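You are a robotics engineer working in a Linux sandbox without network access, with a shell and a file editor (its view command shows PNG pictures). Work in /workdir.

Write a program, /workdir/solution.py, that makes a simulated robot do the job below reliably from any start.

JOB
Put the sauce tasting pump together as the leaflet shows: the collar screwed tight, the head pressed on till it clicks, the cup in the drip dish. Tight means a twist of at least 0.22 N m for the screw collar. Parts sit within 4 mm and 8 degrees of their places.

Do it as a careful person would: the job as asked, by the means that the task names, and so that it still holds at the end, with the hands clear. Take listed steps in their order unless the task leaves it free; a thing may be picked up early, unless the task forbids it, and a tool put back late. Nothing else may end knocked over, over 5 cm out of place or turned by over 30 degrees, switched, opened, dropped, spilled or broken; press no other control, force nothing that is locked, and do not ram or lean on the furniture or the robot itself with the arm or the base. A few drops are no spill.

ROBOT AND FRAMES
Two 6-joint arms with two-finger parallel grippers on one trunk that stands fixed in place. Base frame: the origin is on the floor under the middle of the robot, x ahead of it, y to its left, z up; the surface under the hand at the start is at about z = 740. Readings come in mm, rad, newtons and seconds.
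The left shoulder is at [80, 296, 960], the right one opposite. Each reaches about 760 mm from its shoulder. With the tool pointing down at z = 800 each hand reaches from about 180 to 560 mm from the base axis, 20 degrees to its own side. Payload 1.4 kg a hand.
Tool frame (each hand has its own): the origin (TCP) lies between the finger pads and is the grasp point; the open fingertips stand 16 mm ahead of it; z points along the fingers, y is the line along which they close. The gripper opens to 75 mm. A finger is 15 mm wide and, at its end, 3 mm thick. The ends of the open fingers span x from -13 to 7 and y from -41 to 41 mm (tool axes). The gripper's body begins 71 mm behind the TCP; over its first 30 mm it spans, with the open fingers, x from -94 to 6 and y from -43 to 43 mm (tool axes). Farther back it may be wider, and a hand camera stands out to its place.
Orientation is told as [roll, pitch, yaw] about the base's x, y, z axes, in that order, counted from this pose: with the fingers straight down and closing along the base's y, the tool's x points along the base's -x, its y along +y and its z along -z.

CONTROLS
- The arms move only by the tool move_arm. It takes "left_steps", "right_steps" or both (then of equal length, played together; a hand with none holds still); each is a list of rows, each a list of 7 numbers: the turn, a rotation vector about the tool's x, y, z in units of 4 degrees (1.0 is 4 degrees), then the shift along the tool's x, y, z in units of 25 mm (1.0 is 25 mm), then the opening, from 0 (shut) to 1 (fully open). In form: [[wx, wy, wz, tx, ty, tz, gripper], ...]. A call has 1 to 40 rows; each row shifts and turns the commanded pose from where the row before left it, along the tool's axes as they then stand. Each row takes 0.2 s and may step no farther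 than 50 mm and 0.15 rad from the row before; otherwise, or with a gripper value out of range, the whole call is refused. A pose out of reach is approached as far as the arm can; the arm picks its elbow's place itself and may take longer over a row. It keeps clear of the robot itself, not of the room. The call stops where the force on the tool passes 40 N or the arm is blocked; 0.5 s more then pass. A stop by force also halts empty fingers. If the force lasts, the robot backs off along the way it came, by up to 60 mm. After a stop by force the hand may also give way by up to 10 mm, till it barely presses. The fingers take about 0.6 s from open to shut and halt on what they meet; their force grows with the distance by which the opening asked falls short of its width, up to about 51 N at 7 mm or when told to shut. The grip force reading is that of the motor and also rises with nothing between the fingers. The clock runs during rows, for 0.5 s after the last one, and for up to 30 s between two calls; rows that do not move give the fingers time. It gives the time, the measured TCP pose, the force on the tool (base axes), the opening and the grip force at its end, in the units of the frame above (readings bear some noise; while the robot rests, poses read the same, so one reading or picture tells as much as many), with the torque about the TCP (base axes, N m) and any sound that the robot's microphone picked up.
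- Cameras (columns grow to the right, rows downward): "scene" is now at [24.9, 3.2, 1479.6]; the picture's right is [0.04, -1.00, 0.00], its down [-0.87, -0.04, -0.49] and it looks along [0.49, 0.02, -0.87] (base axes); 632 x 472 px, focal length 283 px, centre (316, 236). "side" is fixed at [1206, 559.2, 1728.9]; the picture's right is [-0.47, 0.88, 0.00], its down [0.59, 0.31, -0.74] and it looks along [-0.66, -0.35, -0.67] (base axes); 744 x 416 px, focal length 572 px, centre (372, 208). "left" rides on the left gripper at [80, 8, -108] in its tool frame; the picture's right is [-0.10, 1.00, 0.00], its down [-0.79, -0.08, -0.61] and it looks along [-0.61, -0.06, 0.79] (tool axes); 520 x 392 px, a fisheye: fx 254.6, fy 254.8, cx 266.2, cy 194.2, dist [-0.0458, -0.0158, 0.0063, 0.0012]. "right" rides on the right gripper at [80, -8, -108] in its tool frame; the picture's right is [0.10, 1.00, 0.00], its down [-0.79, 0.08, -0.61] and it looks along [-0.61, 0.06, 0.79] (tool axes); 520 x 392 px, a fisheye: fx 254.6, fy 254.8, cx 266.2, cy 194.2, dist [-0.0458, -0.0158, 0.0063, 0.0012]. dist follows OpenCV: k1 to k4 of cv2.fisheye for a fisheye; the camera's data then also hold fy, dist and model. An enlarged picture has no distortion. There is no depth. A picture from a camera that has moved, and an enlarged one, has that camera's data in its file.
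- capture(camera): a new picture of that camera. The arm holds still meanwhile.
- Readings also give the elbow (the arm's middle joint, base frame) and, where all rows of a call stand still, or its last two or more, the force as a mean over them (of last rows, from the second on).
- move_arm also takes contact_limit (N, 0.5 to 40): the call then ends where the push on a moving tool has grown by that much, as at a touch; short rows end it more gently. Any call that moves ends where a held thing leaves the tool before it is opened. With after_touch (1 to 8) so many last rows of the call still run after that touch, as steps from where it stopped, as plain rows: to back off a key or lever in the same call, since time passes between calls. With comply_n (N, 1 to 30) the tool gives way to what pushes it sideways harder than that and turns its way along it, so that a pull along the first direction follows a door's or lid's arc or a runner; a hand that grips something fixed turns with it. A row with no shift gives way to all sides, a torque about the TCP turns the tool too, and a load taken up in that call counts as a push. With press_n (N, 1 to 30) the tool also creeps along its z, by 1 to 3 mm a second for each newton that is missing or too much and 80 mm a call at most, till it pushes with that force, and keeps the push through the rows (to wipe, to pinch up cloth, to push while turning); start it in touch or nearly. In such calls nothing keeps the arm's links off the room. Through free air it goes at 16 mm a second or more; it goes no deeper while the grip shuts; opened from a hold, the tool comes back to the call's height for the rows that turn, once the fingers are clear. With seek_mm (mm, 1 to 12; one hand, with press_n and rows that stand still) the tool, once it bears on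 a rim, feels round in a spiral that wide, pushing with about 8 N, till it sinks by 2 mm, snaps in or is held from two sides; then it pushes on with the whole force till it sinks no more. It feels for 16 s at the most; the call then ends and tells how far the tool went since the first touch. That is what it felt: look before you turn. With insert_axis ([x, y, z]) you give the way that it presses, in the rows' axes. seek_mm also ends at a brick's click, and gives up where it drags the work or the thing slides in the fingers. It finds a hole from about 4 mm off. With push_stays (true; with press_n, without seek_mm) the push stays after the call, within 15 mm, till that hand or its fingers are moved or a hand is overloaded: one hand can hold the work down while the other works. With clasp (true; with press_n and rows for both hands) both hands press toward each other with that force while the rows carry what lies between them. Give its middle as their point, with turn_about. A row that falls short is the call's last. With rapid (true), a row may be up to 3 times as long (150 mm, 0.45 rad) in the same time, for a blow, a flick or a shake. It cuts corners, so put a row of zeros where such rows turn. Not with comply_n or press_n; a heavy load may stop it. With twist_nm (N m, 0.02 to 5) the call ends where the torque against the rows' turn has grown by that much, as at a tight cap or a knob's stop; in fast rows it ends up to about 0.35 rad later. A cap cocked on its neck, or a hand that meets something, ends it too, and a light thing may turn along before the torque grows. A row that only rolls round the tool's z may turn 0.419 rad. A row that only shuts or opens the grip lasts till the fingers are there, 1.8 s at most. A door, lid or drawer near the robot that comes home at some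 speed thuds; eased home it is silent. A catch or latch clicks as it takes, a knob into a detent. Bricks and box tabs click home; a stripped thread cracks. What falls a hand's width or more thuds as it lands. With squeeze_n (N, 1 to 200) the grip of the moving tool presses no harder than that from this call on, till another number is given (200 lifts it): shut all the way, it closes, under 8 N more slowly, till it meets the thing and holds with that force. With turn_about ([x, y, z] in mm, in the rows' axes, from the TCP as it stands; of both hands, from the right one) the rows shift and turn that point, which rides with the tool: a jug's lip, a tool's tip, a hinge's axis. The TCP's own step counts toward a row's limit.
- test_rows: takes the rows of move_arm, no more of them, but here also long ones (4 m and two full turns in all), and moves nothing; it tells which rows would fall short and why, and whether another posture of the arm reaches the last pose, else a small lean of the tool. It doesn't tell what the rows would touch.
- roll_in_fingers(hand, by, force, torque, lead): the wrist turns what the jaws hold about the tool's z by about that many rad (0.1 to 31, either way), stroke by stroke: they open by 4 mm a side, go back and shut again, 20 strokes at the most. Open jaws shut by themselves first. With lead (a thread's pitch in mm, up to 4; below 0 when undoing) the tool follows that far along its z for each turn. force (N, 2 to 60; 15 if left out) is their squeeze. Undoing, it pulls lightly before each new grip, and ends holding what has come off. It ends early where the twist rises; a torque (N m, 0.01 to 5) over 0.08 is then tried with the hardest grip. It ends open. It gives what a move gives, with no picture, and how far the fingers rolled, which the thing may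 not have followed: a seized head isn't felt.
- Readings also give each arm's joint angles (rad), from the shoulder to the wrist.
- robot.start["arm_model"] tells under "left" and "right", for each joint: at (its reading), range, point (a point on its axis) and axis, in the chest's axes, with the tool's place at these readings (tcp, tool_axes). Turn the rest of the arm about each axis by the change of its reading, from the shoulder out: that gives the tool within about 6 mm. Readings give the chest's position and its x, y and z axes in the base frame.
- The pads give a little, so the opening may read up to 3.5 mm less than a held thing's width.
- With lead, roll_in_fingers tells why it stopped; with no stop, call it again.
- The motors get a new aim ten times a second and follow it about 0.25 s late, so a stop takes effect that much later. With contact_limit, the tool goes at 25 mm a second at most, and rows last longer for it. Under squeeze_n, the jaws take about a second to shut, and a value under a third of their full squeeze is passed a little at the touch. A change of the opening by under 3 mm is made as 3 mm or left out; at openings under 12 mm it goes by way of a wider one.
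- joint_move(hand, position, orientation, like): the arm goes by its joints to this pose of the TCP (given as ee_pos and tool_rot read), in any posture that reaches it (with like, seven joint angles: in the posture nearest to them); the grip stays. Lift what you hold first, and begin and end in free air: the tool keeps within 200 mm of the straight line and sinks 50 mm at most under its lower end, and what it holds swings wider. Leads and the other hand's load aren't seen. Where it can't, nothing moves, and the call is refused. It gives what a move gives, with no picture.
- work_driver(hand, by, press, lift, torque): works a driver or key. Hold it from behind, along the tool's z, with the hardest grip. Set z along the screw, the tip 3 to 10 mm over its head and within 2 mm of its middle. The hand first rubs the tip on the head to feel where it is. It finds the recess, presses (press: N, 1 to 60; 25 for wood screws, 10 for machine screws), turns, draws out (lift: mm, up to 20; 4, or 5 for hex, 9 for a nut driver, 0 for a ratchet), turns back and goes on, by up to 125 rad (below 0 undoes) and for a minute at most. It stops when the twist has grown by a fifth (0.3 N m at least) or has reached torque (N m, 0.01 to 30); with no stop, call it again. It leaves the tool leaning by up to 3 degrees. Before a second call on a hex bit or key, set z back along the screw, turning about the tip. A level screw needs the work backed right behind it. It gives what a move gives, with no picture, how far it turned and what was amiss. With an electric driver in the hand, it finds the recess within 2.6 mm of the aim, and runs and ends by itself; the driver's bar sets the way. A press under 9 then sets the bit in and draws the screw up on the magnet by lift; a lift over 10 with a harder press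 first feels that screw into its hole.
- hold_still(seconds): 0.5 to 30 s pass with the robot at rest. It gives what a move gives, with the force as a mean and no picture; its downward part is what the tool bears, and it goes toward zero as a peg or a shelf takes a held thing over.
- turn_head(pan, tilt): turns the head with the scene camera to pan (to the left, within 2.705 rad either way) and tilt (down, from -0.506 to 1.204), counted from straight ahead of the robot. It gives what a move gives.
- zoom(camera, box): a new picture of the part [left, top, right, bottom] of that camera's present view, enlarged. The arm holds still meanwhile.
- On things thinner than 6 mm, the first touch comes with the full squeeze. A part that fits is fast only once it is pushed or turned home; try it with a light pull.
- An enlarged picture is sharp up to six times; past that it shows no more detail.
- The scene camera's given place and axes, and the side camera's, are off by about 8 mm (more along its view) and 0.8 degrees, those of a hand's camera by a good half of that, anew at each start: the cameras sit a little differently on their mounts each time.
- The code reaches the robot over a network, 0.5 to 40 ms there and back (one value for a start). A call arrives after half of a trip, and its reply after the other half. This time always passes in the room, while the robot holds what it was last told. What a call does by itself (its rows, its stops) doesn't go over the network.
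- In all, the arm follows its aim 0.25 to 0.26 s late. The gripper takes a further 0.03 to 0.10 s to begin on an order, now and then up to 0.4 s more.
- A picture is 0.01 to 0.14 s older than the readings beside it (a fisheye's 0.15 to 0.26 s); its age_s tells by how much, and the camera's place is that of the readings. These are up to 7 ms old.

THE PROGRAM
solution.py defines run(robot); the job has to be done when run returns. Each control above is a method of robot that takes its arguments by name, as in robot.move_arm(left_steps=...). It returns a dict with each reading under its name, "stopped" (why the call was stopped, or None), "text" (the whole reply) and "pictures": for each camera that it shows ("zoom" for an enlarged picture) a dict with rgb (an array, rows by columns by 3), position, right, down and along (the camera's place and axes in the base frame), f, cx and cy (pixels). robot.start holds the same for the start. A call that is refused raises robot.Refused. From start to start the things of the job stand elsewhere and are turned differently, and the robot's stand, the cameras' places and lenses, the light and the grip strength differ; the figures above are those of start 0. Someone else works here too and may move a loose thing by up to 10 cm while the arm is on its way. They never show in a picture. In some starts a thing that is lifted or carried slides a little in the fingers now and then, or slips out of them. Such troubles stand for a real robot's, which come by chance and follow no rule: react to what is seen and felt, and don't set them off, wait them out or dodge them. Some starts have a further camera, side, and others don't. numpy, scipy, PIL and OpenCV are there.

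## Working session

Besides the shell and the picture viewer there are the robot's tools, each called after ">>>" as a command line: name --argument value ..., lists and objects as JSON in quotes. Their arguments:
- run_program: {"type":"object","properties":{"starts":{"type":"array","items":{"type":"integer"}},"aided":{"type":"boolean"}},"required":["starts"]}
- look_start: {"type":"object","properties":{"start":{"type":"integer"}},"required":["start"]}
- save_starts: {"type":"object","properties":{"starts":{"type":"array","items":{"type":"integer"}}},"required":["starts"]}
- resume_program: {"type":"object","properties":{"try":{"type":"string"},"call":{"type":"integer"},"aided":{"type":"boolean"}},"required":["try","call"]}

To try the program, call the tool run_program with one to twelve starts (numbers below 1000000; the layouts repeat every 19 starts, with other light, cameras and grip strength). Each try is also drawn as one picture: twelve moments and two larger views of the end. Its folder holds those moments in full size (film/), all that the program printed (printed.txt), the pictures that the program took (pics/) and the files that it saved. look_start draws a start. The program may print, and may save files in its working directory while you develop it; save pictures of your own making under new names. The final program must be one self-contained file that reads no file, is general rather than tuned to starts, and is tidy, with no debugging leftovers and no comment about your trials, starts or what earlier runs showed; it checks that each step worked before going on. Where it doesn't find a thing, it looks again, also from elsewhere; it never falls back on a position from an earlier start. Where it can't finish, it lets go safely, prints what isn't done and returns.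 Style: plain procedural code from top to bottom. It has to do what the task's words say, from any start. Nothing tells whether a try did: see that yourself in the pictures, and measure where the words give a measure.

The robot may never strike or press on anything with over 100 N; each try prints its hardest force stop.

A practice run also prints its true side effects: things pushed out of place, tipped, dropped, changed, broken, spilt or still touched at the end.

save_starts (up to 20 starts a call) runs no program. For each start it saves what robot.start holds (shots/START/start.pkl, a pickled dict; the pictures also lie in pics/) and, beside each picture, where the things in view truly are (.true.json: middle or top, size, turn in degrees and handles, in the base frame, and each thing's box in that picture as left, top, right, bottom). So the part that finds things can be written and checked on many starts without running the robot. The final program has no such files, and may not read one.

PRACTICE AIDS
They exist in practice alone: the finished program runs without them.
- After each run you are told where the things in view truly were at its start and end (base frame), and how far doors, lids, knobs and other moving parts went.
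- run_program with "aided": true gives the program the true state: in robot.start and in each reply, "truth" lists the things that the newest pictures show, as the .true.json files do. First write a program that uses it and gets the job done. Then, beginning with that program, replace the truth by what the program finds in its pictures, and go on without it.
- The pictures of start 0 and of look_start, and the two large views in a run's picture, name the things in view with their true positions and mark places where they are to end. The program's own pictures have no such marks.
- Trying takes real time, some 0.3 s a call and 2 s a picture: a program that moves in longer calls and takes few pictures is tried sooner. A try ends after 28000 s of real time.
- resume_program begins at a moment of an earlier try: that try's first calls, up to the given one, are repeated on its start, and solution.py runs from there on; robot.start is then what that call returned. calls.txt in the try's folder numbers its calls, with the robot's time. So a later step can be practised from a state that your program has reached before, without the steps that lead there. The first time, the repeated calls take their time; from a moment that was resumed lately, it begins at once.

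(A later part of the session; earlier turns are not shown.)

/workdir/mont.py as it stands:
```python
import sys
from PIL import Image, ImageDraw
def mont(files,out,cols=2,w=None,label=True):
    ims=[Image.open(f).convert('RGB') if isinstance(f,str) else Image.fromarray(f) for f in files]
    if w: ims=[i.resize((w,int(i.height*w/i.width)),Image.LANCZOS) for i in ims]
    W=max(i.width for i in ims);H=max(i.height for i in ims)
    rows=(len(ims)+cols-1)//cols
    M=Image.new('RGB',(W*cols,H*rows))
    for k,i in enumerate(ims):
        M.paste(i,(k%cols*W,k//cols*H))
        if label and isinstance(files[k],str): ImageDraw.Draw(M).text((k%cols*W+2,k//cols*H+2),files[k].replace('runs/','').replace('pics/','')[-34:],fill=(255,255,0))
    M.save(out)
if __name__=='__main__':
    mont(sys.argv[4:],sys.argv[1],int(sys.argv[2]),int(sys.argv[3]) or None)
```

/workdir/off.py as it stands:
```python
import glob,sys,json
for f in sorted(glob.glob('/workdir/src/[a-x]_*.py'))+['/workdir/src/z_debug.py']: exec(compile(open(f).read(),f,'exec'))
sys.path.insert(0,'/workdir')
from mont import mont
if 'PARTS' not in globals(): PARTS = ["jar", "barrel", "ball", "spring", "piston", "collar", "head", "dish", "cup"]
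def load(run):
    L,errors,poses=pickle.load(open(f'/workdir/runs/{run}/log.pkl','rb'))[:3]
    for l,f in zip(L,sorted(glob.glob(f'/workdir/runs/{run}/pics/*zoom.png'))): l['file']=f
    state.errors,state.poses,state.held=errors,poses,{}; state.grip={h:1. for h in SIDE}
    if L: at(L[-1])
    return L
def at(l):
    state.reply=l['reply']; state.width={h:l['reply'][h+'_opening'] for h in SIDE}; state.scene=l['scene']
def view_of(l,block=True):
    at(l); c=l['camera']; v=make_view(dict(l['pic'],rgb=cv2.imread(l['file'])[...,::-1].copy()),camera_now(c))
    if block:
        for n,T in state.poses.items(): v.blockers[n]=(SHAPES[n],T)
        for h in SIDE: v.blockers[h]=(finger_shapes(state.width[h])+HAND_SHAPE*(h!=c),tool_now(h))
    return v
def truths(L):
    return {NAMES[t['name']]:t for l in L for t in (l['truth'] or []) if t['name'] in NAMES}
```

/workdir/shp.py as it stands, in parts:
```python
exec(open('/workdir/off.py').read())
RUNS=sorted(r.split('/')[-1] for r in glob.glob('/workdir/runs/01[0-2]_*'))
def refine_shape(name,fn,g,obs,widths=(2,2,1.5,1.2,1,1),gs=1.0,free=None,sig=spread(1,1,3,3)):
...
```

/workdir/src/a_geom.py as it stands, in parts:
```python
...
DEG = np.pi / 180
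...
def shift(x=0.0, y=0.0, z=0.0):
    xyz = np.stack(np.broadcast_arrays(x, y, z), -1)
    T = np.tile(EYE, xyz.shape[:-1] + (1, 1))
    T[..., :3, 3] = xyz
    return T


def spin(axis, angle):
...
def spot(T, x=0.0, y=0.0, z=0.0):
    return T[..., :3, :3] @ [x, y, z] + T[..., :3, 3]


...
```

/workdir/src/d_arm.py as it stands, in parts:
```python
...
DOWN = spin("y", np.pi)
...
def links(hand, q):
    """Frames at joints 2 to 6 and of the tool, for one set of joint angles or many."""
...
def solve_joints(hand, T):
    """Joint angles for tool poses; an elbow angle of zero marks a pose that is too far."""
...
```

>>> run_program --starts '[0,19]'

```text
start 0: the program ran to its end; ended at 104 s after 119 calls; force stops 0; side effects: none; picture: runs/012_start0/film.png
truly, at the start (base frame, mm): square pump jar middle [346.0, -279.0, 792.0], turned 164.0 degrees; pump barrel middle [432.0, 206.0, 761.0], turned 148.0 degrees; valve ball middle [296.0, 395.0, 746.0], turned 151.0 degrees; pump spring middle [536.0, 251.0, 758.0], turned 106.0 degrees; pump piston middle [346.0, 345.0, 781.0], turned -146.0 degrees; drip dish middle [320.0, 47.0, 748.0], turned 77.0 degrees; tasting cup middle [528.0, -211.0, 758.0], turned -43.0 degrees; screw collar middle [654.0, -68.0, 754.0], turned -55.0 degrees; pump head middle [322.0, 196.0, 762.0], turned -109.0 degrees; drying board middle [420.0, 295.0, 767.0], turned -90.0 degrees; pump stand middle [458.0, 50.0, 760.0], turned -90.0 degrees; pump leaflet middle [668.0, 262.0, 873.0], turned -91.0 degrees
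truly, at the end (base frame, mm): square pump jar middle [346.0, -279.0, 792.0], turned 164.0 degrees; pump barrel middle [432.0, 206.0, 761.0], turned 148.0 degrees; valve ball middle [296.0, 395.0, 746.0], turned 151.0 degrees; pump spring middle [536.0, 251.0, 758.0], turned 106.0 degrees; pump piston middle [346.0, 345.0, 781.0], turned -146.0 degrees; drip dish middle [320.0, 47.0, 748.0], turned 77.0 degrees; tasting cup middle [528.0, -211.0, 758.0], turned -43.0 degrees; screw collar middle [654.0, -68.0, 754.0], turned -55.0 degrees; pump head middle [322.0, 196.0, 762.0], turned -109.0 degrees; pump stand middle [458.0, 50.0, 760.0], turned -90.0 degrees; drying board middle [420.0, 295.0, 767.0], turned -90.0 degrees; pump leaflet middle [668.0, 262.0, 873.0], turned -91.0 degrees

start 19: the program ran to its end; ended at 101 s after 119 calls; force stops 0; side effects: none; picture: runs/012_start19/film.png
truly, at the start (base frame, mm): square pump jar middle [346.0, -279.0, 792.0], turned 164.0 degrees; pump barrel middle [432.0, 206.0, 761.0], turned 148.0 degrees; valve ball middle [296.0, 395.0, 746.0], turned 151.0 degrees; pump spring middle [536.0, 251.0, 758.0], turned 106.0 degrees; pump piston middle [346.0, 345.0, 781.0], turned -146.0 degrees; drip dish middle [320.0, 47.0, 748.0], turned 77.0 degrees; tasting cup middle [528.0, -211.0, 758.0], turned -43.0 degrees; screw collar middle [654.0, -68.0, 754.0], turned -55.0 degrees; pump head middle [322.0, 196.0, 762.0], turned -109.0 degrees; drying board middle [420.0, 295.0, 767.0], turned -90.0 degrees; pump stand middle [458.0, 50.0, 760.0], turned -90.0 degrees; pump leaflet middle [668.0, 262.0, 873.0], turned -91.0 degrees
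truly, at the end (base frame, mm): square pump jar middle [346.0, -279.0, 792.0], turned 164.0 degrees; pump barrel middle [432.0, 206.0, 761.0], turned 148.0 degrees; valve ball middle [296.0, 395.0, 746.0], turned 151.0 degrees; pump spring middle [536.0, 251.0, 758.0], turned 106.0 degrees; pump piston middle [346.0, 345.0, 781.0], turned -146.0 degrees; drip dish middle [320.0, 47.0, 748.0], turned 77.0 degrees; tasting cup middle [528.0, -211.0, 758.0], turned -43.0 degrees; screw collar middle [654.0, -68.0, 754.0], turned -55.0 degrees; pump head middle [322.0, 196.0, 762.0], turned -109.0 degrees; pump stand middle [458.0, 50.0, 760.0], turned -90.0 degrees; drying board middle [420.0, 295.0, 767.0], turned -90.0 degrees; pump leaflet middle [668.0, 262.0, 873.0], turned -91.0 degrees
```

```bash
cd /workdir; sed -i 's/01\[0-2\]_/01[01]_/' shp.py; cat > t.py <<'E'
exec(open('/workdir/off.py').read())
o=pickle.load(open('runs/012_start0/lag.pkl','rb')); q0=o[0][1]
for tag,c,r,p,f,tq,rot in o:
    if tag in('a','all','wait','step'): print(tag,round((c-q0)[0]/DEG,2),(r-q0)/DEG*[1,1,-1,1,1,1],np.array(p)-spot(links('right',r)[-1]),f)
for tag,c,r,p,f,tq,rot in o[-38:]:
    print(tag,spot(links('right',c)[-1])[2].round(1),np.array(p)-spot(links('right',c)[-1]),(r-c)/DEG,f,tq)
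o=pickle.load(open('runs/012_start19/lag.pkl','rb'))
for tag,c,r,p,f,tq,rot in o:
    if tag in('step'): print(tag,round((c-o[0][1])[0]/DEG,2),(r-c)/DEG*[1,1,-1,1,1,1])
E
python3 t.py
```

```text
a 0.0 [ 0.21 -0.3  -0.09  0.06 -0.13  0.05] [ 0.   -0.29 -0.45] [-2.4, -0.4, -0.7]
all 0.0 [ 0.21 -0.3  -0.09  0.06 -0.13  0.05] [ 0.   -0.19 -0.35] [-0.6, -1.1, -0.4]
all 0.15 [ 0.21 -0.3  -0.09 -0.05 -0.13  0.05] [-0.07 -0.08 -0.37] [-0.1, 0.3, -1.1]
all 0.3 [ 0.5  -0.19 -0.09  0.06  0.27  0.16] [ 0.14 -0.06  0.09] [-5.7, -6.4, -0.6]
all 0.45 [ 0.44 -0.3  -0.09  0.06  0.27  0.16] [-0.16  0.14 -0.64] [-1.7, -1.9, 0.1]
all 0.6 [0.5  0.44 0.71 0.64 0.38 0.56] [-0.21  0.25 -0.14] [3.2, 2.2, 1.1]
all 0.75 [0.61 0.44 0.59 0.52 0.5  0.68] [ 0.3  -0.06 -0.04] [0.2, 1.3, 0.9]
all 0.9 [0.84 0.44 0.59 0.52 0.9  0.68] [-0.31  0.23 -0.25] [-2.3, -2.8, -0.4]
all 1.05 [0.9  0.44 0.59 0.52 0.78 0.74] [-0.27 -0.14  0.06] [-0.6, -1.4, 0.0]
all 1.2 [1.13 0.9  1.17 1.15 0.95 1.25] [ 0.26  0.07 -0.17] [-2.0, -1.5, -0.7]
all 1.05 [1.01 0.9  1.11 0.92 0.9  1.25] [-0.37  0.26  0.21] [2.3, 0.3, 1.5]
all 0.9 [1.01 0.9  1.11 0.92 0.9  1.14] [ 0.28 -0.27 -0.09] [-0.2, 0.5, 0.6]
all 0.75 [0.84 0.9  1.17 1.04 0.78 0.74] [ 0.13  0.06 -0.08] [0.1, 0.3, -0.5]
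all 0.6 [0.84 0.9  1.17 1.04 0.78 0.68] [ 0.4  -0.4  -0.08] [-1.4, -0.4, 0.6]
all 0.45 [0.61 0.5  0.19 0.06 0.78 0.68] [-0.14  0.25  0.2 ] [-0.6, 0.4, 0.2]
all 0.3 [0.5  0.5  0.19 0.18 0.78 0.45] [0.31 0.13 0.12] [0.5, 0.4, 0.2]
all 0.15 [0.44 0.5  0.31 0.18 0.67 0.45] [-0.12 -0.29 -0.59] [-5.5, -4.8, -1.8]
all 0.0 [0.1  0.33 0.19 0.18 0.27 0.05] [-0.11  0.03 -0.17] [6.5, 6.3, 0.4]
all -0.15 [ 0.04  0.22  0.08  0.06  0.15 -0.07] [ 0.3  -0.11 -0.1 ] [0.6, 1.0, -0.2]
all -0.3 [-0.19  0.22  0.08  0.06  0.1  -0.12] [0.08 0.22 0.2 ] [0.1, 2.0, -0.3]
all -0.45 [-0.3  -0.3  -0.5  -0.45 -0.31 -0.47] [-0.3   0.22  0.17] [-6.3, -4.7, -1.2]
all -0.6 [-0.3  -0.3  -0.21 -0.22 -0.42 -0.52] [-0.26 -0.17 -0.04] [-5.2, -4.8, -0.3]
all -0.75 [-0.47 -0.47 -0.5  -0.74 -0.42 -0.52] [ 0.21 -0.3  -0.34] [2.1, 1.9, 0.1]
all -0.9 [-0.59 -0.36 -0.5  -0.74 -0.42 -0.64] [-0.05  0.01  0.19] [-1.8, -0.3, -1.0]
all -1.05 [-0.76 -0.36 -0.5  -0.74 -0.54 -0.75] [-0.09  0.17  0.68] [-0.5, 0.3, -1.1]
all -1.2 [-0.88 -0.99 -1.13 -1.02 -1.05 -1.15] [0.59 0.02 0.18] [-6.8, -5.3, -2.5]
all -1.05 [-0.88 -0.99 -0.84 -1.02 -1.11 -1.15] [ 0.2  -0.55  0.2 ] [-1.0, -0.6, 0.4]
all -0.9 [-0.88 -1.1  -1.01 -1.14 -1.11 -1.15] [-0.01 -0.3  -0.61] [2.7, 1.1, 1.2]
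all -0.75 [-0.76 -0.99 -1.01 -1.14 -1.05 -0.87] [ 0.02 -0.34  0.22] [0.9, -0.4, -0.3]
all -0.6 [-0.59 -0.99 -0.9  -0.97 -0.71 -0.87] [-0.58 -0.1  -0.3 ] [-2.6, -2.9, -0.2]
all -0.45 [-0.47 -0.99 -0.9  -0.97 -0.71 -0.75] [-0.23 -0.43 -0.1 ] [-0.3, 0.5, -0.1]
all -0.3 [-0.36 -0.59 -0.32 -0.22 -0.54 -0.24] [0.09 0.24 0.36] [-1.1, -1.9, -0.9]
all -0.15 [-0.3  -0.47 -0.21 -0.22 -0.54 -0.24] [-0.05 -0.41 -0.04] [-1.7, -0.7, -0.5]
all 0.0 [ 0.04 -0.36 -0.09 -0.16 -0.13 -0.24] [-0.33 -0.4  -0.26] [-1.5, -1.6, 0.2]
all 0.15 [ 0.04 -0.3  -0.09 -0.16 -0.13 -0.24] [-0.18  0.03 -0.6 ] [-2.2, -2.4, 0.5]
all 0.3 [0.21 0.04 0.31 0.35 0.15 0.34] [-0.57  0.26  0.07] [-6.1, -6.2, -1.2]
all 0.45 [0.21 0.1  0.36 0.47 0.1  0.34] [-0.17  0.19  0.05] [-0.6, -1.0, -0.5]
all 0.6 [0.5  0.22 0.59 0.52 0.5  0.45] [-0.81  0.18 -0.5 ] [-2.8, -1.6, -1.1]
wait 0.6 [0.5  0.22 0.59 0.52 0.38 0.45] [-0.5   0.02 -0.4 ] [-1.6, -2.2, -0.4]
wait 0.6 [0.5  0.22 0.59 0.52 0.38 0.45] [-0.5   0.12 -0.4 ] [-0.2, -0.7, 0.1]
wait 0.6 [0.5  0.33 0.59 0.52 0.38 0.56] [-0.35  0.22  0.53] [-1.8, -1.2, 0.0]
step 2.0 [1.93 1.3  1.51 1.44 1.87 1.83] [-0.66  0.14 -0.6 ] [1.6, 1.5, 0.5]
step 0.0 [0.04 0.62 0.36 0.35 0.15 0.16] [-0.29  0.31  0.3 ] [-2.1, -0.4, -1.1]
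step -2.0 [-1.85 -1.96 -2.1  -2.34 -1.91 -1.73] [ 0.29 -0.38 -0.04] [4.4, 4.5, 0.4]
step 0.0 [-0.19 -0.3  -0.04 -0.16 -0.31 -0.12] [ 0.27 -0.27 -0.21] [-2.7, -2.4, -0.9]
step 5.0 [5.14 4.91 5.06 5.05 4.85 5.03] [ 0.42 -0.29  0.13] [-2.0, -2.1, 1.2]
step 0.0 [ 0.04  0.1  -0.32 -0.34  0.27  0.28] [0.39 0.25 0.12] [-1.7, -1.0, -0.1]
step -5.0 [-5.   -4.65 -4.74 -4.98 -4.83 -4.82] [ 0.06 -0.18  0.2 ] [5.2, 3.8, 0.1]
step 0.0 [ 0.04  0.04  0.48  0.35 -0.13 -0.24] [-0.09 -0.03  0.14] [-6.2, -5.0, -1.5]
down 758.0 [2.  0.9 2.3] [-0.08 -0.42 -0.15 -0.04  0.01 -0.04] [0.3, 0.8, 1.2] [-0.02, 0.0, -0.01]
down 756.5 [1.4 2.  2.6] [ 0.15 -0.41 -0.2   0.11  0.01  0.07] [0.7, 0.0, 1.1] [-0.03, 0.06, 0.05]
down 755.0 [1.7 1.1 2.3] [ 0.04 -0.34 -0.24  0.09  0.01  0.07] [-0.5, -0.2, 0.9] [-0.04, -0.02, -0.01]
down 753.5 [2.  1.6 2.7] [ 0.04 -0.34 -0.29  0.13  0.01  0.07] [-1.7, -1.0, 2.5] [0.02, -0.02, 0.01]
down 752.0 [2.  1.6 4.2] [ 0.04 -0.56 -0.33  0.4   0.01  0.07] [-0.7, -1.3, 2.8] [0.04, 0.02, 0.03]
down 750.5 [1.9 1.6 5.5] [ 0.04 -0.79 -0.37  0.66  0.01  0.07] [-0.5, -0.1, 4.7] [-0.02, 0.01, 0.02]
down 749.0 [2.  1.6 7.1] [ 0.04 -1.01 -0.41  0.93  0.01  0.07] [-1.4, -0.6, 4.5] [0.04, -0.01, 0.0]
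down 747.5 [1.9 1.7 8.4] [ 0.04 -1.24 -0.45  1.19  0.01  0.07] [-1.8, -0.4, 5.8] [0.01, 0.02, 0.01]
down 746.0 [ 2.   1.6 10. ] [ 0.04 -1.47 -0.48  1.46  0.01  0.07] [-1.0, -0.3, 6.1] [0.04, -0.01, 0.02]
down 744.5 [ 2.   1.6 11.4] [ 0.04 -1.7  -0.52  1.72  0.01  0.07] [-1.1, -1.2, 6.7] [0.05, -0.05, -0.02]
down 743.0 [ 1.9  1.7 12.7] [ 0.04 -1.87 -0.55  1.98  0.01  0.07] [-2.7, -0.9, 8.0] [-0.01, -0.01, 0.01]
down 741.5 [ 2.   1.7 14.2] [ 0.04 -2.1  -0.58  2.24  0.01  0.07] [-2.9, -0.9, 7.7] [0.05, -0.05, 0.03]
down 740.0 [ 2.   1.7 15.7] [ 0.04 -2.34 -0.6   2.5   0.01  0.07] [-1.8, -1.4, 9.1] [0.03, 0.0, 0.0]
down 738.5 [ 2.3  1.7 17.3] [ 0.04 -2.57 -0.63  2.76  0.01  0.07] [-3.2, -1.0, 10.8] [0.07, 0.01, 0.03]
down 737.0 [ 2.3  1.7 18.7] [ 0.04 -2.8  -0.65  3.02  0.01  0.07] [-2.8, -2.0, 11.1] [0.06, -0.03, 0.0]
down 735.5 [ 2.2  1.7 20.1] [ 0.04 -3.04 -0.67  3.28  0.01  0.07] [-3.8, -2.3, 12.9] [0.04, -0.02, 0.0]
down 734.0 [ 2.2  1.7 21.6] [ 0.04 -3.16 -0.69  3.53  0.01  0.07] [-3.7, -2.1, 13.3] [0.04, -0.01, -0.01]
down 732.5 [ 2.2  1.7 23. ] [ 0.04 -3.4  -0.71  3.79  0.01  0.07] [-4.4, -2.6, 13.8] [0.05, 0.02, 0.0]
down 731.0 [ 2.2  1.8 24.5] [ 0.04 -3.64 -0.84  4.16  0.01  0.07] [-3.8, -1.5, 14.7] [0.03, 0.01, -0.01]
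down 729.5 [ 2.2  1.8 25.9] [ 0.04 -3.76 -0.97  4.41  0.01  0.07] [-3.2, -2.8, 16.3] [0.01, 0.01, 0.01]
down 728.0 [ 2.2  1.8 27.3] [ 0.04 -3.89 -1.09  4.78  0.01  0.07] [-2.9, -3.1, 16.6] [0.04, 0.0, -0.02]
down 726.5 [ 2.3  1.8 28.8] [ 0.04 -4.13 -1.16  5.15  0.01  0.07] [-2.8, -2.0, 17.7] [0.03, 0.01, 0.0]
down 725.0 [ 1.9  2.  30.1] [ 0.04 -4.32 -1.28  5.45  0.01  0.07] [-3.2, -2.0, 18.2] [0.04, -0.04, -0.02]
up 726.5 [ 1.9  2.  28.6] [ 0.04 -4.08 -1.28  5.2   0.01  0.07] [-3.8, -2.4, 17.8] [0.05, 0.03, -0.03]
up 728.0 [ 1.9  2.  27.3] [ 0.04 -3.83 -1.27  5.07  0.01  0.07] [-2.4, -1.0, 16.4] [0.0, 0.05, -0.01]
up 729.5 [ 1.9  2.  25.8] [ 0.04 -3.59 -1.25  4.81  0.01  0.07] [-1.7, -1.6, 15.8] [0.01, 0.03, 0.0]
up 731.0 [ 1.9  1.9 24.4] [ 0.04 -3.35 -1.24  4.56  0.01  0.07] [-2.1, -2.1, 15.3] [0.0, 0.05, 0.0]
up 732.5 [ 1.9  1.9 22.9] [ 0.04 -3.11 -1.23  4.31  0.01  0.07] [-1.2, -0.2, 13.6] [0.0, -0.01, 0.0]
up 734.0 [ 1.9  2.  21.6] [ 0.04 -2.93 -1.21  4.05  0.01  0.07] [-1.2, -1.0, 12.7] [0.0, 0.03, 0.02]
up 735.5 [ 1.9  1.9 20.1] [ 0.04 -2.7  -1.19  3.79  0.01  0.07] [-0.7, -0.5, 12.3] [0.0, 0.06, 0.02]
up 737.0 [ 2.1  1.8 19. ] [ 0.04 -2.46 -1.17  3.54  0.01  0.07] [-0.3, -1.1, 11.6] [-0.01, 0.02, -0.01]
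up 738.5 [ 2.1  1.8 17.5] [ 0.04 -2.23 -1.14  3.28  0.01  0.07] [-0.3, -0.1, 11.3] [-0.02, 0.06, 0.02]
up 740.0 [ 2.1  1.9 16.1] [ 0.04 -1.99 -1.12  3.13  0.01  0.07] [0.0, 1.0, 8.9] [-0.01, 0.03, 0.03]
up 741.5 [ 2.1  1.8 14.6] [ 0.04 -1.76 -1.09  2.76  0.01  0.07] [1.3, 0.8, 7.8] [-0.07, 0.07, -0.01]
up 743.0 [ 2.1  1.8 13.1] [ 0.04 -1.53 -1.06  2.61  0.01  0.07] [1.4, -0.2, 7.2] [-0.02, 0.07, 0.01]
up 744.5 [ 2.1  1.8 11.7] [ 0.04 -1.41 -1.03  2.35  0.01  0.07] [1.9, 0.0, 6.5] [-0.03, 0.04, 0.0]
up 746.0 [ 2.1  1.8 10.3] [ 0.04 -1.18 -1.    2.09  0.01  0.07] [0.6, 1.7, 5.7] [-0.07, 0.03, -0.01]
b 860.0 [-0.7 -1.3 -2.8] [-0.13  0.16  0.48 -0.38  0.01 -0.04] [1.1, -0.4, -2.6] [0.01, -0.03, -0.01]
step 2.0 [ 0.05 -0.29 -0.32 -0.16 -0.01 -0.06]
step 0.0 [0.1  0.44 0.19 0.35 0.1  0.05]
step -2.0 [0.04 0.44 0.07 0.23 0.26 0.33]
step 0.0 [-0.07 -0.76 -0.73 -0.57 -0.02 -0.07]
step 5.0 [ 0.2  -0.09  0.    0.16 -0.21 -0.25]
step 0.0 [ 0.04  0.22  0.19  0.24 -0.02  0.16]
step -5.0 [-0.    0.4   0.21  0.14  0.28  0.35]
step 0.0 [ 0.1  -0.59 -0.84 -0.45 -0.13 -0.07]
```

```bash
cd /workdir; cat > t.py <<'E'
exec(open('/workdir/off.py').read())
for run in ('012_start0','012_start19'):
    o=pickle.load(open(f'runs/{run}/lag.pkl','rb')); q0=o[0][1]
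    k=0
    for tag,c,r,p,f,tq,rot in o:
        T=shift(*p)@spin('z',rot[2])@spin('y',rot[1])@spin('x',rot[0])@DOWN; q=solve_joints('right',T)
        if tag in('all',) and run=='012_start19': print(tag,round((c-q0)[0]/DEG,2),(q-q0)/DEG*[1,1,-1,1,1,1],np.array(p)-spot(links('right',c)[-1]))
        if tag in('down',) and k<26: k+=1; print(tag,np.array(p)-spot(links('right',c)[-1]),(q-c)/DEG,f[2])
E
python3 t.py
```

```text
down [0.1 0.3 1. ] [ 0.06  0.02 -0.28  0.38 -0.01 -0.24] 0.9
down [1. 1. 2.] [ 0.09 -0.19 -0.28  0.24  0.01 -0.22] 0.5
down [1.2 0.7 2.3] [ 0.03 -0.23 -0.3   0.3   0.01 -0.28] 1.0
down [0.7 1.  1.7] [ 0.1  -0.2  -0.18  0.15  0.01 -0.1 ] -0.7
down [1.  0.9 2.3] [ 0.05 -0.34 -0.13  0.13  0.02 -0.03] 1.2
down [1.5 1.3 2.5] [ 0.06 -0.4  -0.12  0.01  0.03 -0.02] 0.1
down [1.9 1.3 2.8] [ 0.02 -0.34 -0.31  0.19  0.03 -0.  ] 0.8
down [1.2 1.1 1.6] [ 0.05 -0.26 -0.09 -0.05  0.02  0.03] 0.9
down [1.3 1.4 1.9] [ 0.09 -0.35 -0.04 -0.12  0.03  0.01] 0.2
down [1.9 1.2 2.5] [ 0.01 -0.32 -0.26  0.12  0.03 -0.01] 2.9
down [1.7 1.3 2. ] [ 0.04 -0.27 -0.2   0.01  0.03  0.02] 0.4
down [2.3 1.6 2.9] [ 0.03 -0.28 -0.44  0.26  0.03  0.  ] 0.8
down [2.3 1.8 2.1] [ 0.05 -0.16 -0.43  0.13  0.03  0.03] 0.3
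down [2.1 1.3 2. ] [ 0.   -0.18 -0.36  0.13  0.02 -0.02] 1.9
down [2.  1.6 2.5] [ 0.05 -0.28 -0.33  0.15  0.03  0.03] 0.4
down [2.3 1.3 2.9] [-0.01 -0.32 -0.38  0.24  0.03 -0.04] 0.0
down [1.2 1.4 2.1] [ 0.11 -0.31 -0.15  0.06  0.02 -0.03] 1.4
down [0.8 1.5 2. ] [ 0.14 -0.26 -0.19  0.16  0.02  0.06] -0.5
down [1.1 1.1 1.9] [ 0.06 -0.15 -0.34  0.31  0.01 -0.02] 0.7
down [2.  1.2 2.4] [-0.01 -0.36 -0.17  0.02  0.03  0.03] 0.2
down [2.3 1.6 2.8] [ 0.02 -0.34 -0.33  0.16  0.03  0.06] 1.3
down [2.2 1.6 2.3] [ 0.03 -0.29 -0.28  0.05  0.03  0.06] 1.2
down [2.5 1.7 2.9] [ 0.02 -0.32 -0.39  0.2   0.03  0.05] 0.3
down [1.1 1.4 2.1] [ 0.11 -0.34 -0.1   0.04  0.02  0.03] 1.0
down [1.3 1.  2.2] [ 0.02 -0.28 -0.22  0.21  0.02  0.06] 0.2
down [1.8 1.  2.3] [-0.01 -0.32 -0.21  0.12  0.02 -0.03] -0.2
all 0.0 [ 0.05 -0.23 -0.02  0.22  0.09 -0.05] [-0.7 -0.4  1.5]
all 0.15 [ 0.06 -0.16 -0.03  0.15  0.1  -0.04] [ 0.03 -0.91  1.56]
all 0.3 [ 0.13 -0.09  0.11  0.1   0.12  0.02] [ 0.97 -0.71  2.33]
all 0.45 [0.15 0.49 0.76 0.8  0.03 0.03] [ 1.01 -1.31  0.99]
all 0.6 [0.26 0.36 0.57 0.63 0.08 0.14] [ 1.05 -1.31  1.75]
all 0.75 [0.5  0.3  0.45 0.61 0.58 0.61] [ 0.8  -1.61  2.11]
all 0.9 [0.6  0.38 0.52 0.6  0.62 0.7 ] [ 1.14 -1.5   2.48]
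all 1.05 [0.74 0.4  0.42 0.43 0.73 0.94] [ 1.29 -1.2   2.53]
all 1.2 [0.96 0.71 0.79 0.89 0.73 0.92] [ 0.44 -0.79  2.09]
all 1.05 [0.91 0.72 0.79 0.88 0.71 0.87] [ 0.09 -0.4   1.43]
all 0.9 [0.68 0.76 1.01 1.11 0.65 0.88] [ 0.54 -1.    1.48]
all 0.75 [0.73 0.73 0.99 0.95 0.68 0.82] [0.2  0.29 1.21]
all 0.6 [0.66 0.72 0.94 0.92 0.65 0.76] [-0.15  0.49  0.55]
all 0.45 [0.61 0.69 1.01 1.02 0.63 0.71] [-0.59  0.89  0.49]
all 0.3 [0.25 0.58 0.52 0.47 0.29 0.59] [ 0.17 -0.11 -1.27]
all 0.15 [0.08 0.64 0.59 0.48 0.22 0.44] [ 0.53 -0.31 -1.94]
all 0.0 [ 0.03  0.06 -0.59 -0.46  0.08  0.03] [-0.8 -0.6 -3.2]
all -0.15 [ 0.04  0.07 -0.53 -0.41  0.08  0.04] [-1.43  0.21 -3.57]
all -0.3 [-0.14  0.05 -0.47 -0.33  0.11 -0.02] [-1.06 -0.38 -3.73]
all -0.45 [-0.23  0.1   0.05  0.13  0.14 -0.2 ] [-0.69 -0.07 -2.4 ]
all -0.6 [-0.49 -0.41 -0.65 -0.6  -0.5  -0.43] [-0.82  0.34 -1.77]
all -0.75 [-0.68 -0.3  -0.66 -0.6  -0.69 -0.6 ] [-0.84  0.06 -3.33]
all -0.9 [-0.73 -0.54 -0.88 -0.93 -0.67 -0.75] [-0.66  0.58 -2.8 ]
all -1.05 [-0.76 -0.55 -0.9  -0.94 -0.68 -0.77] [-1.18  1.1  -3.37]
all -1.2 [-0.86 -0.51 -0.79 -0.82 -0.67 -0.76] [-1.3   1.12 -3.84]
all -1.05 [-0.83 -0.57 -0.9  -0.92 -0.65 -0.84] [-0.78  0.5  -3.27]
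all -0.9 [-0.74 -0.53 -0.82 -0.88 -0.61 -0.75] [-0.46  0.48 -2.6 ]
all -0.75 [-0.71 -0.46 -0.77 -0.95 -0.65 -0.83] [ 0.36  0.26 -2.23]
all -0.6 [-0.67 -0.49 -0.48 -0.63 -0.64 -0.8 ] [ 0.88 -0.16 -0.17]
all -0.45 [-0.58 -0.49 -0.43 -0.58 -0.6  -0.72] [ 1.11 -0.27  0.6 ]
all -0.3 [-0.53 -0.46 -0.47 -0.65 -0.63 -0.67] [ 1.44 -0.48  0.77]
all -0.15 [-0.31 -0.18  0.12  0.1  -0.35 -0.11] [ 0.67 -0.39  1.43]
all 0.0 [-0.28 -0.17  0.09  0.06 -0.45 -0.09] [ 1.  -0.7  1.8]
all 0.15 [-0.03 -0.08  0.2   0.18 -0.1   0.03] [ 0.83 -0.51  2.06]
all 0.3 [ 0.02 -0.04  0.07  0.02 -0.1   0.03] [ 1.17 -0.81  1.83]
all 0.45 [ 0.19 -0.03 -0.14 -0.09  0.02  0.28] [ 0.61 -0.91  1.29]
all 0.6 [ 0.35  0.04 -0.03  0.11  0.38  0.32] [ 0.75 -1.61  1.65]
down [-0.2 -0.1  0.3] [ 0.09  0.03 -0.1   0.2   0.11 -0.22] -0.6
down [-0.3 -0.1  0.4] [ 0.02 -0.1   0.06  0.04  0.   -0.01] 2.4
down [0.5 0.7 1.6] [ 0.13 -0.2  -0.15  0.18  0.12 -0.07] -0.2
down [0.8 0.3 1.9] [ 0.04 -0.23 -0.17  0.24  0.12 -0.04] 0.8
down [0.7 1.  2.5] [ 0.08 -0.26 -0.29  0.38  0.01  0.  ] -0.1
down [1.1 0.8 2.7] [ 0.02 -0.34 -0.23  0.29  0.02 -0.  ] 1.1
down [0.1 0.4 1.4] [ 0.1  -0.27  0.02  0.08  0.12  0.08] 0.2
down [0.6 0.5 1.6] [ 0.06 -0.16 -0.2   0.25  0.12  0.1 ] -0.1
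down [0.5 0.5 1. ] [ 0.08 -0.2   0.   -0.03  0.13  0.11] 1.3
down [0.6 0.5 1.2] [ 0.06 -0.11 -0.17  0.18  0.12  0.1 ] 1.0
down [0.1 0.4 0.9] [ 0.09 -0.06 -0.15  0.22  0.11  0.13] 0.6
down [1.  0.4 1.3] [ 0.02 -0.18 -0.12  0.07  0.13  0.05] -0.3
down [0.9 0.6 1.5] [ 0.05 -0.11 -0.27  0.27  0.12  0.09] 0.3
down [0.7 0.7 2.1] [ 0.03 -0.35 -0.05  0.12  0.02  0.07] 0.7
down [0.1 0.3 1.7] [ 0.09 -0.28 -0.03  0.2   0.12  0.06] 0.7
down [ 0.5 -0.   1.9] [ 0.01 -0.28 -0.09  0.26  0.12 -0.01] 1.1
down [0.3 0.7 1.7] [ 0.12 -0.21 -0.14  0.25  0.12  0.1 ] 2.2
down [0.7 0.5 1.8] [ 0.06 -0.19 -0.21  0.3   0.12  0.04] 1.4
down [0.8 0.5 1.9] [ 0.05 -0.19 -0.24  0.32  0.12  0.03] 0.5
down [0.7 0.8 1.6] [ 0.1  -0.23 -0.11  0.12  0.13  0.08] 0.4
down [1.  0.3 1.1] [-0.   -0.12 -0.14  0.1   0.12  0.09] 1.0
down [ 1.1 -0.   2. ] [-0.03 -0.31 -0.09  0.17  0.13 -0.06] 0.7
down [1.3 0.4 2.5] [ 0.   -0.32 -0.22  0.32  0.13 -0.02] 0.8
down [1.2 0.6 2.9] [ 0.04 -0.37 -0.24  0.39  0.13  0.01] 0.7
down [1.3 0.6 2.5] [ 0.03 -0.3  -0.25  0.33  0.13  0.  ] 1.3
down [1.7 0.7 2.3] [-0.05 -0.22 -0.35  0.34  0.01 -0.07] 1.2
```

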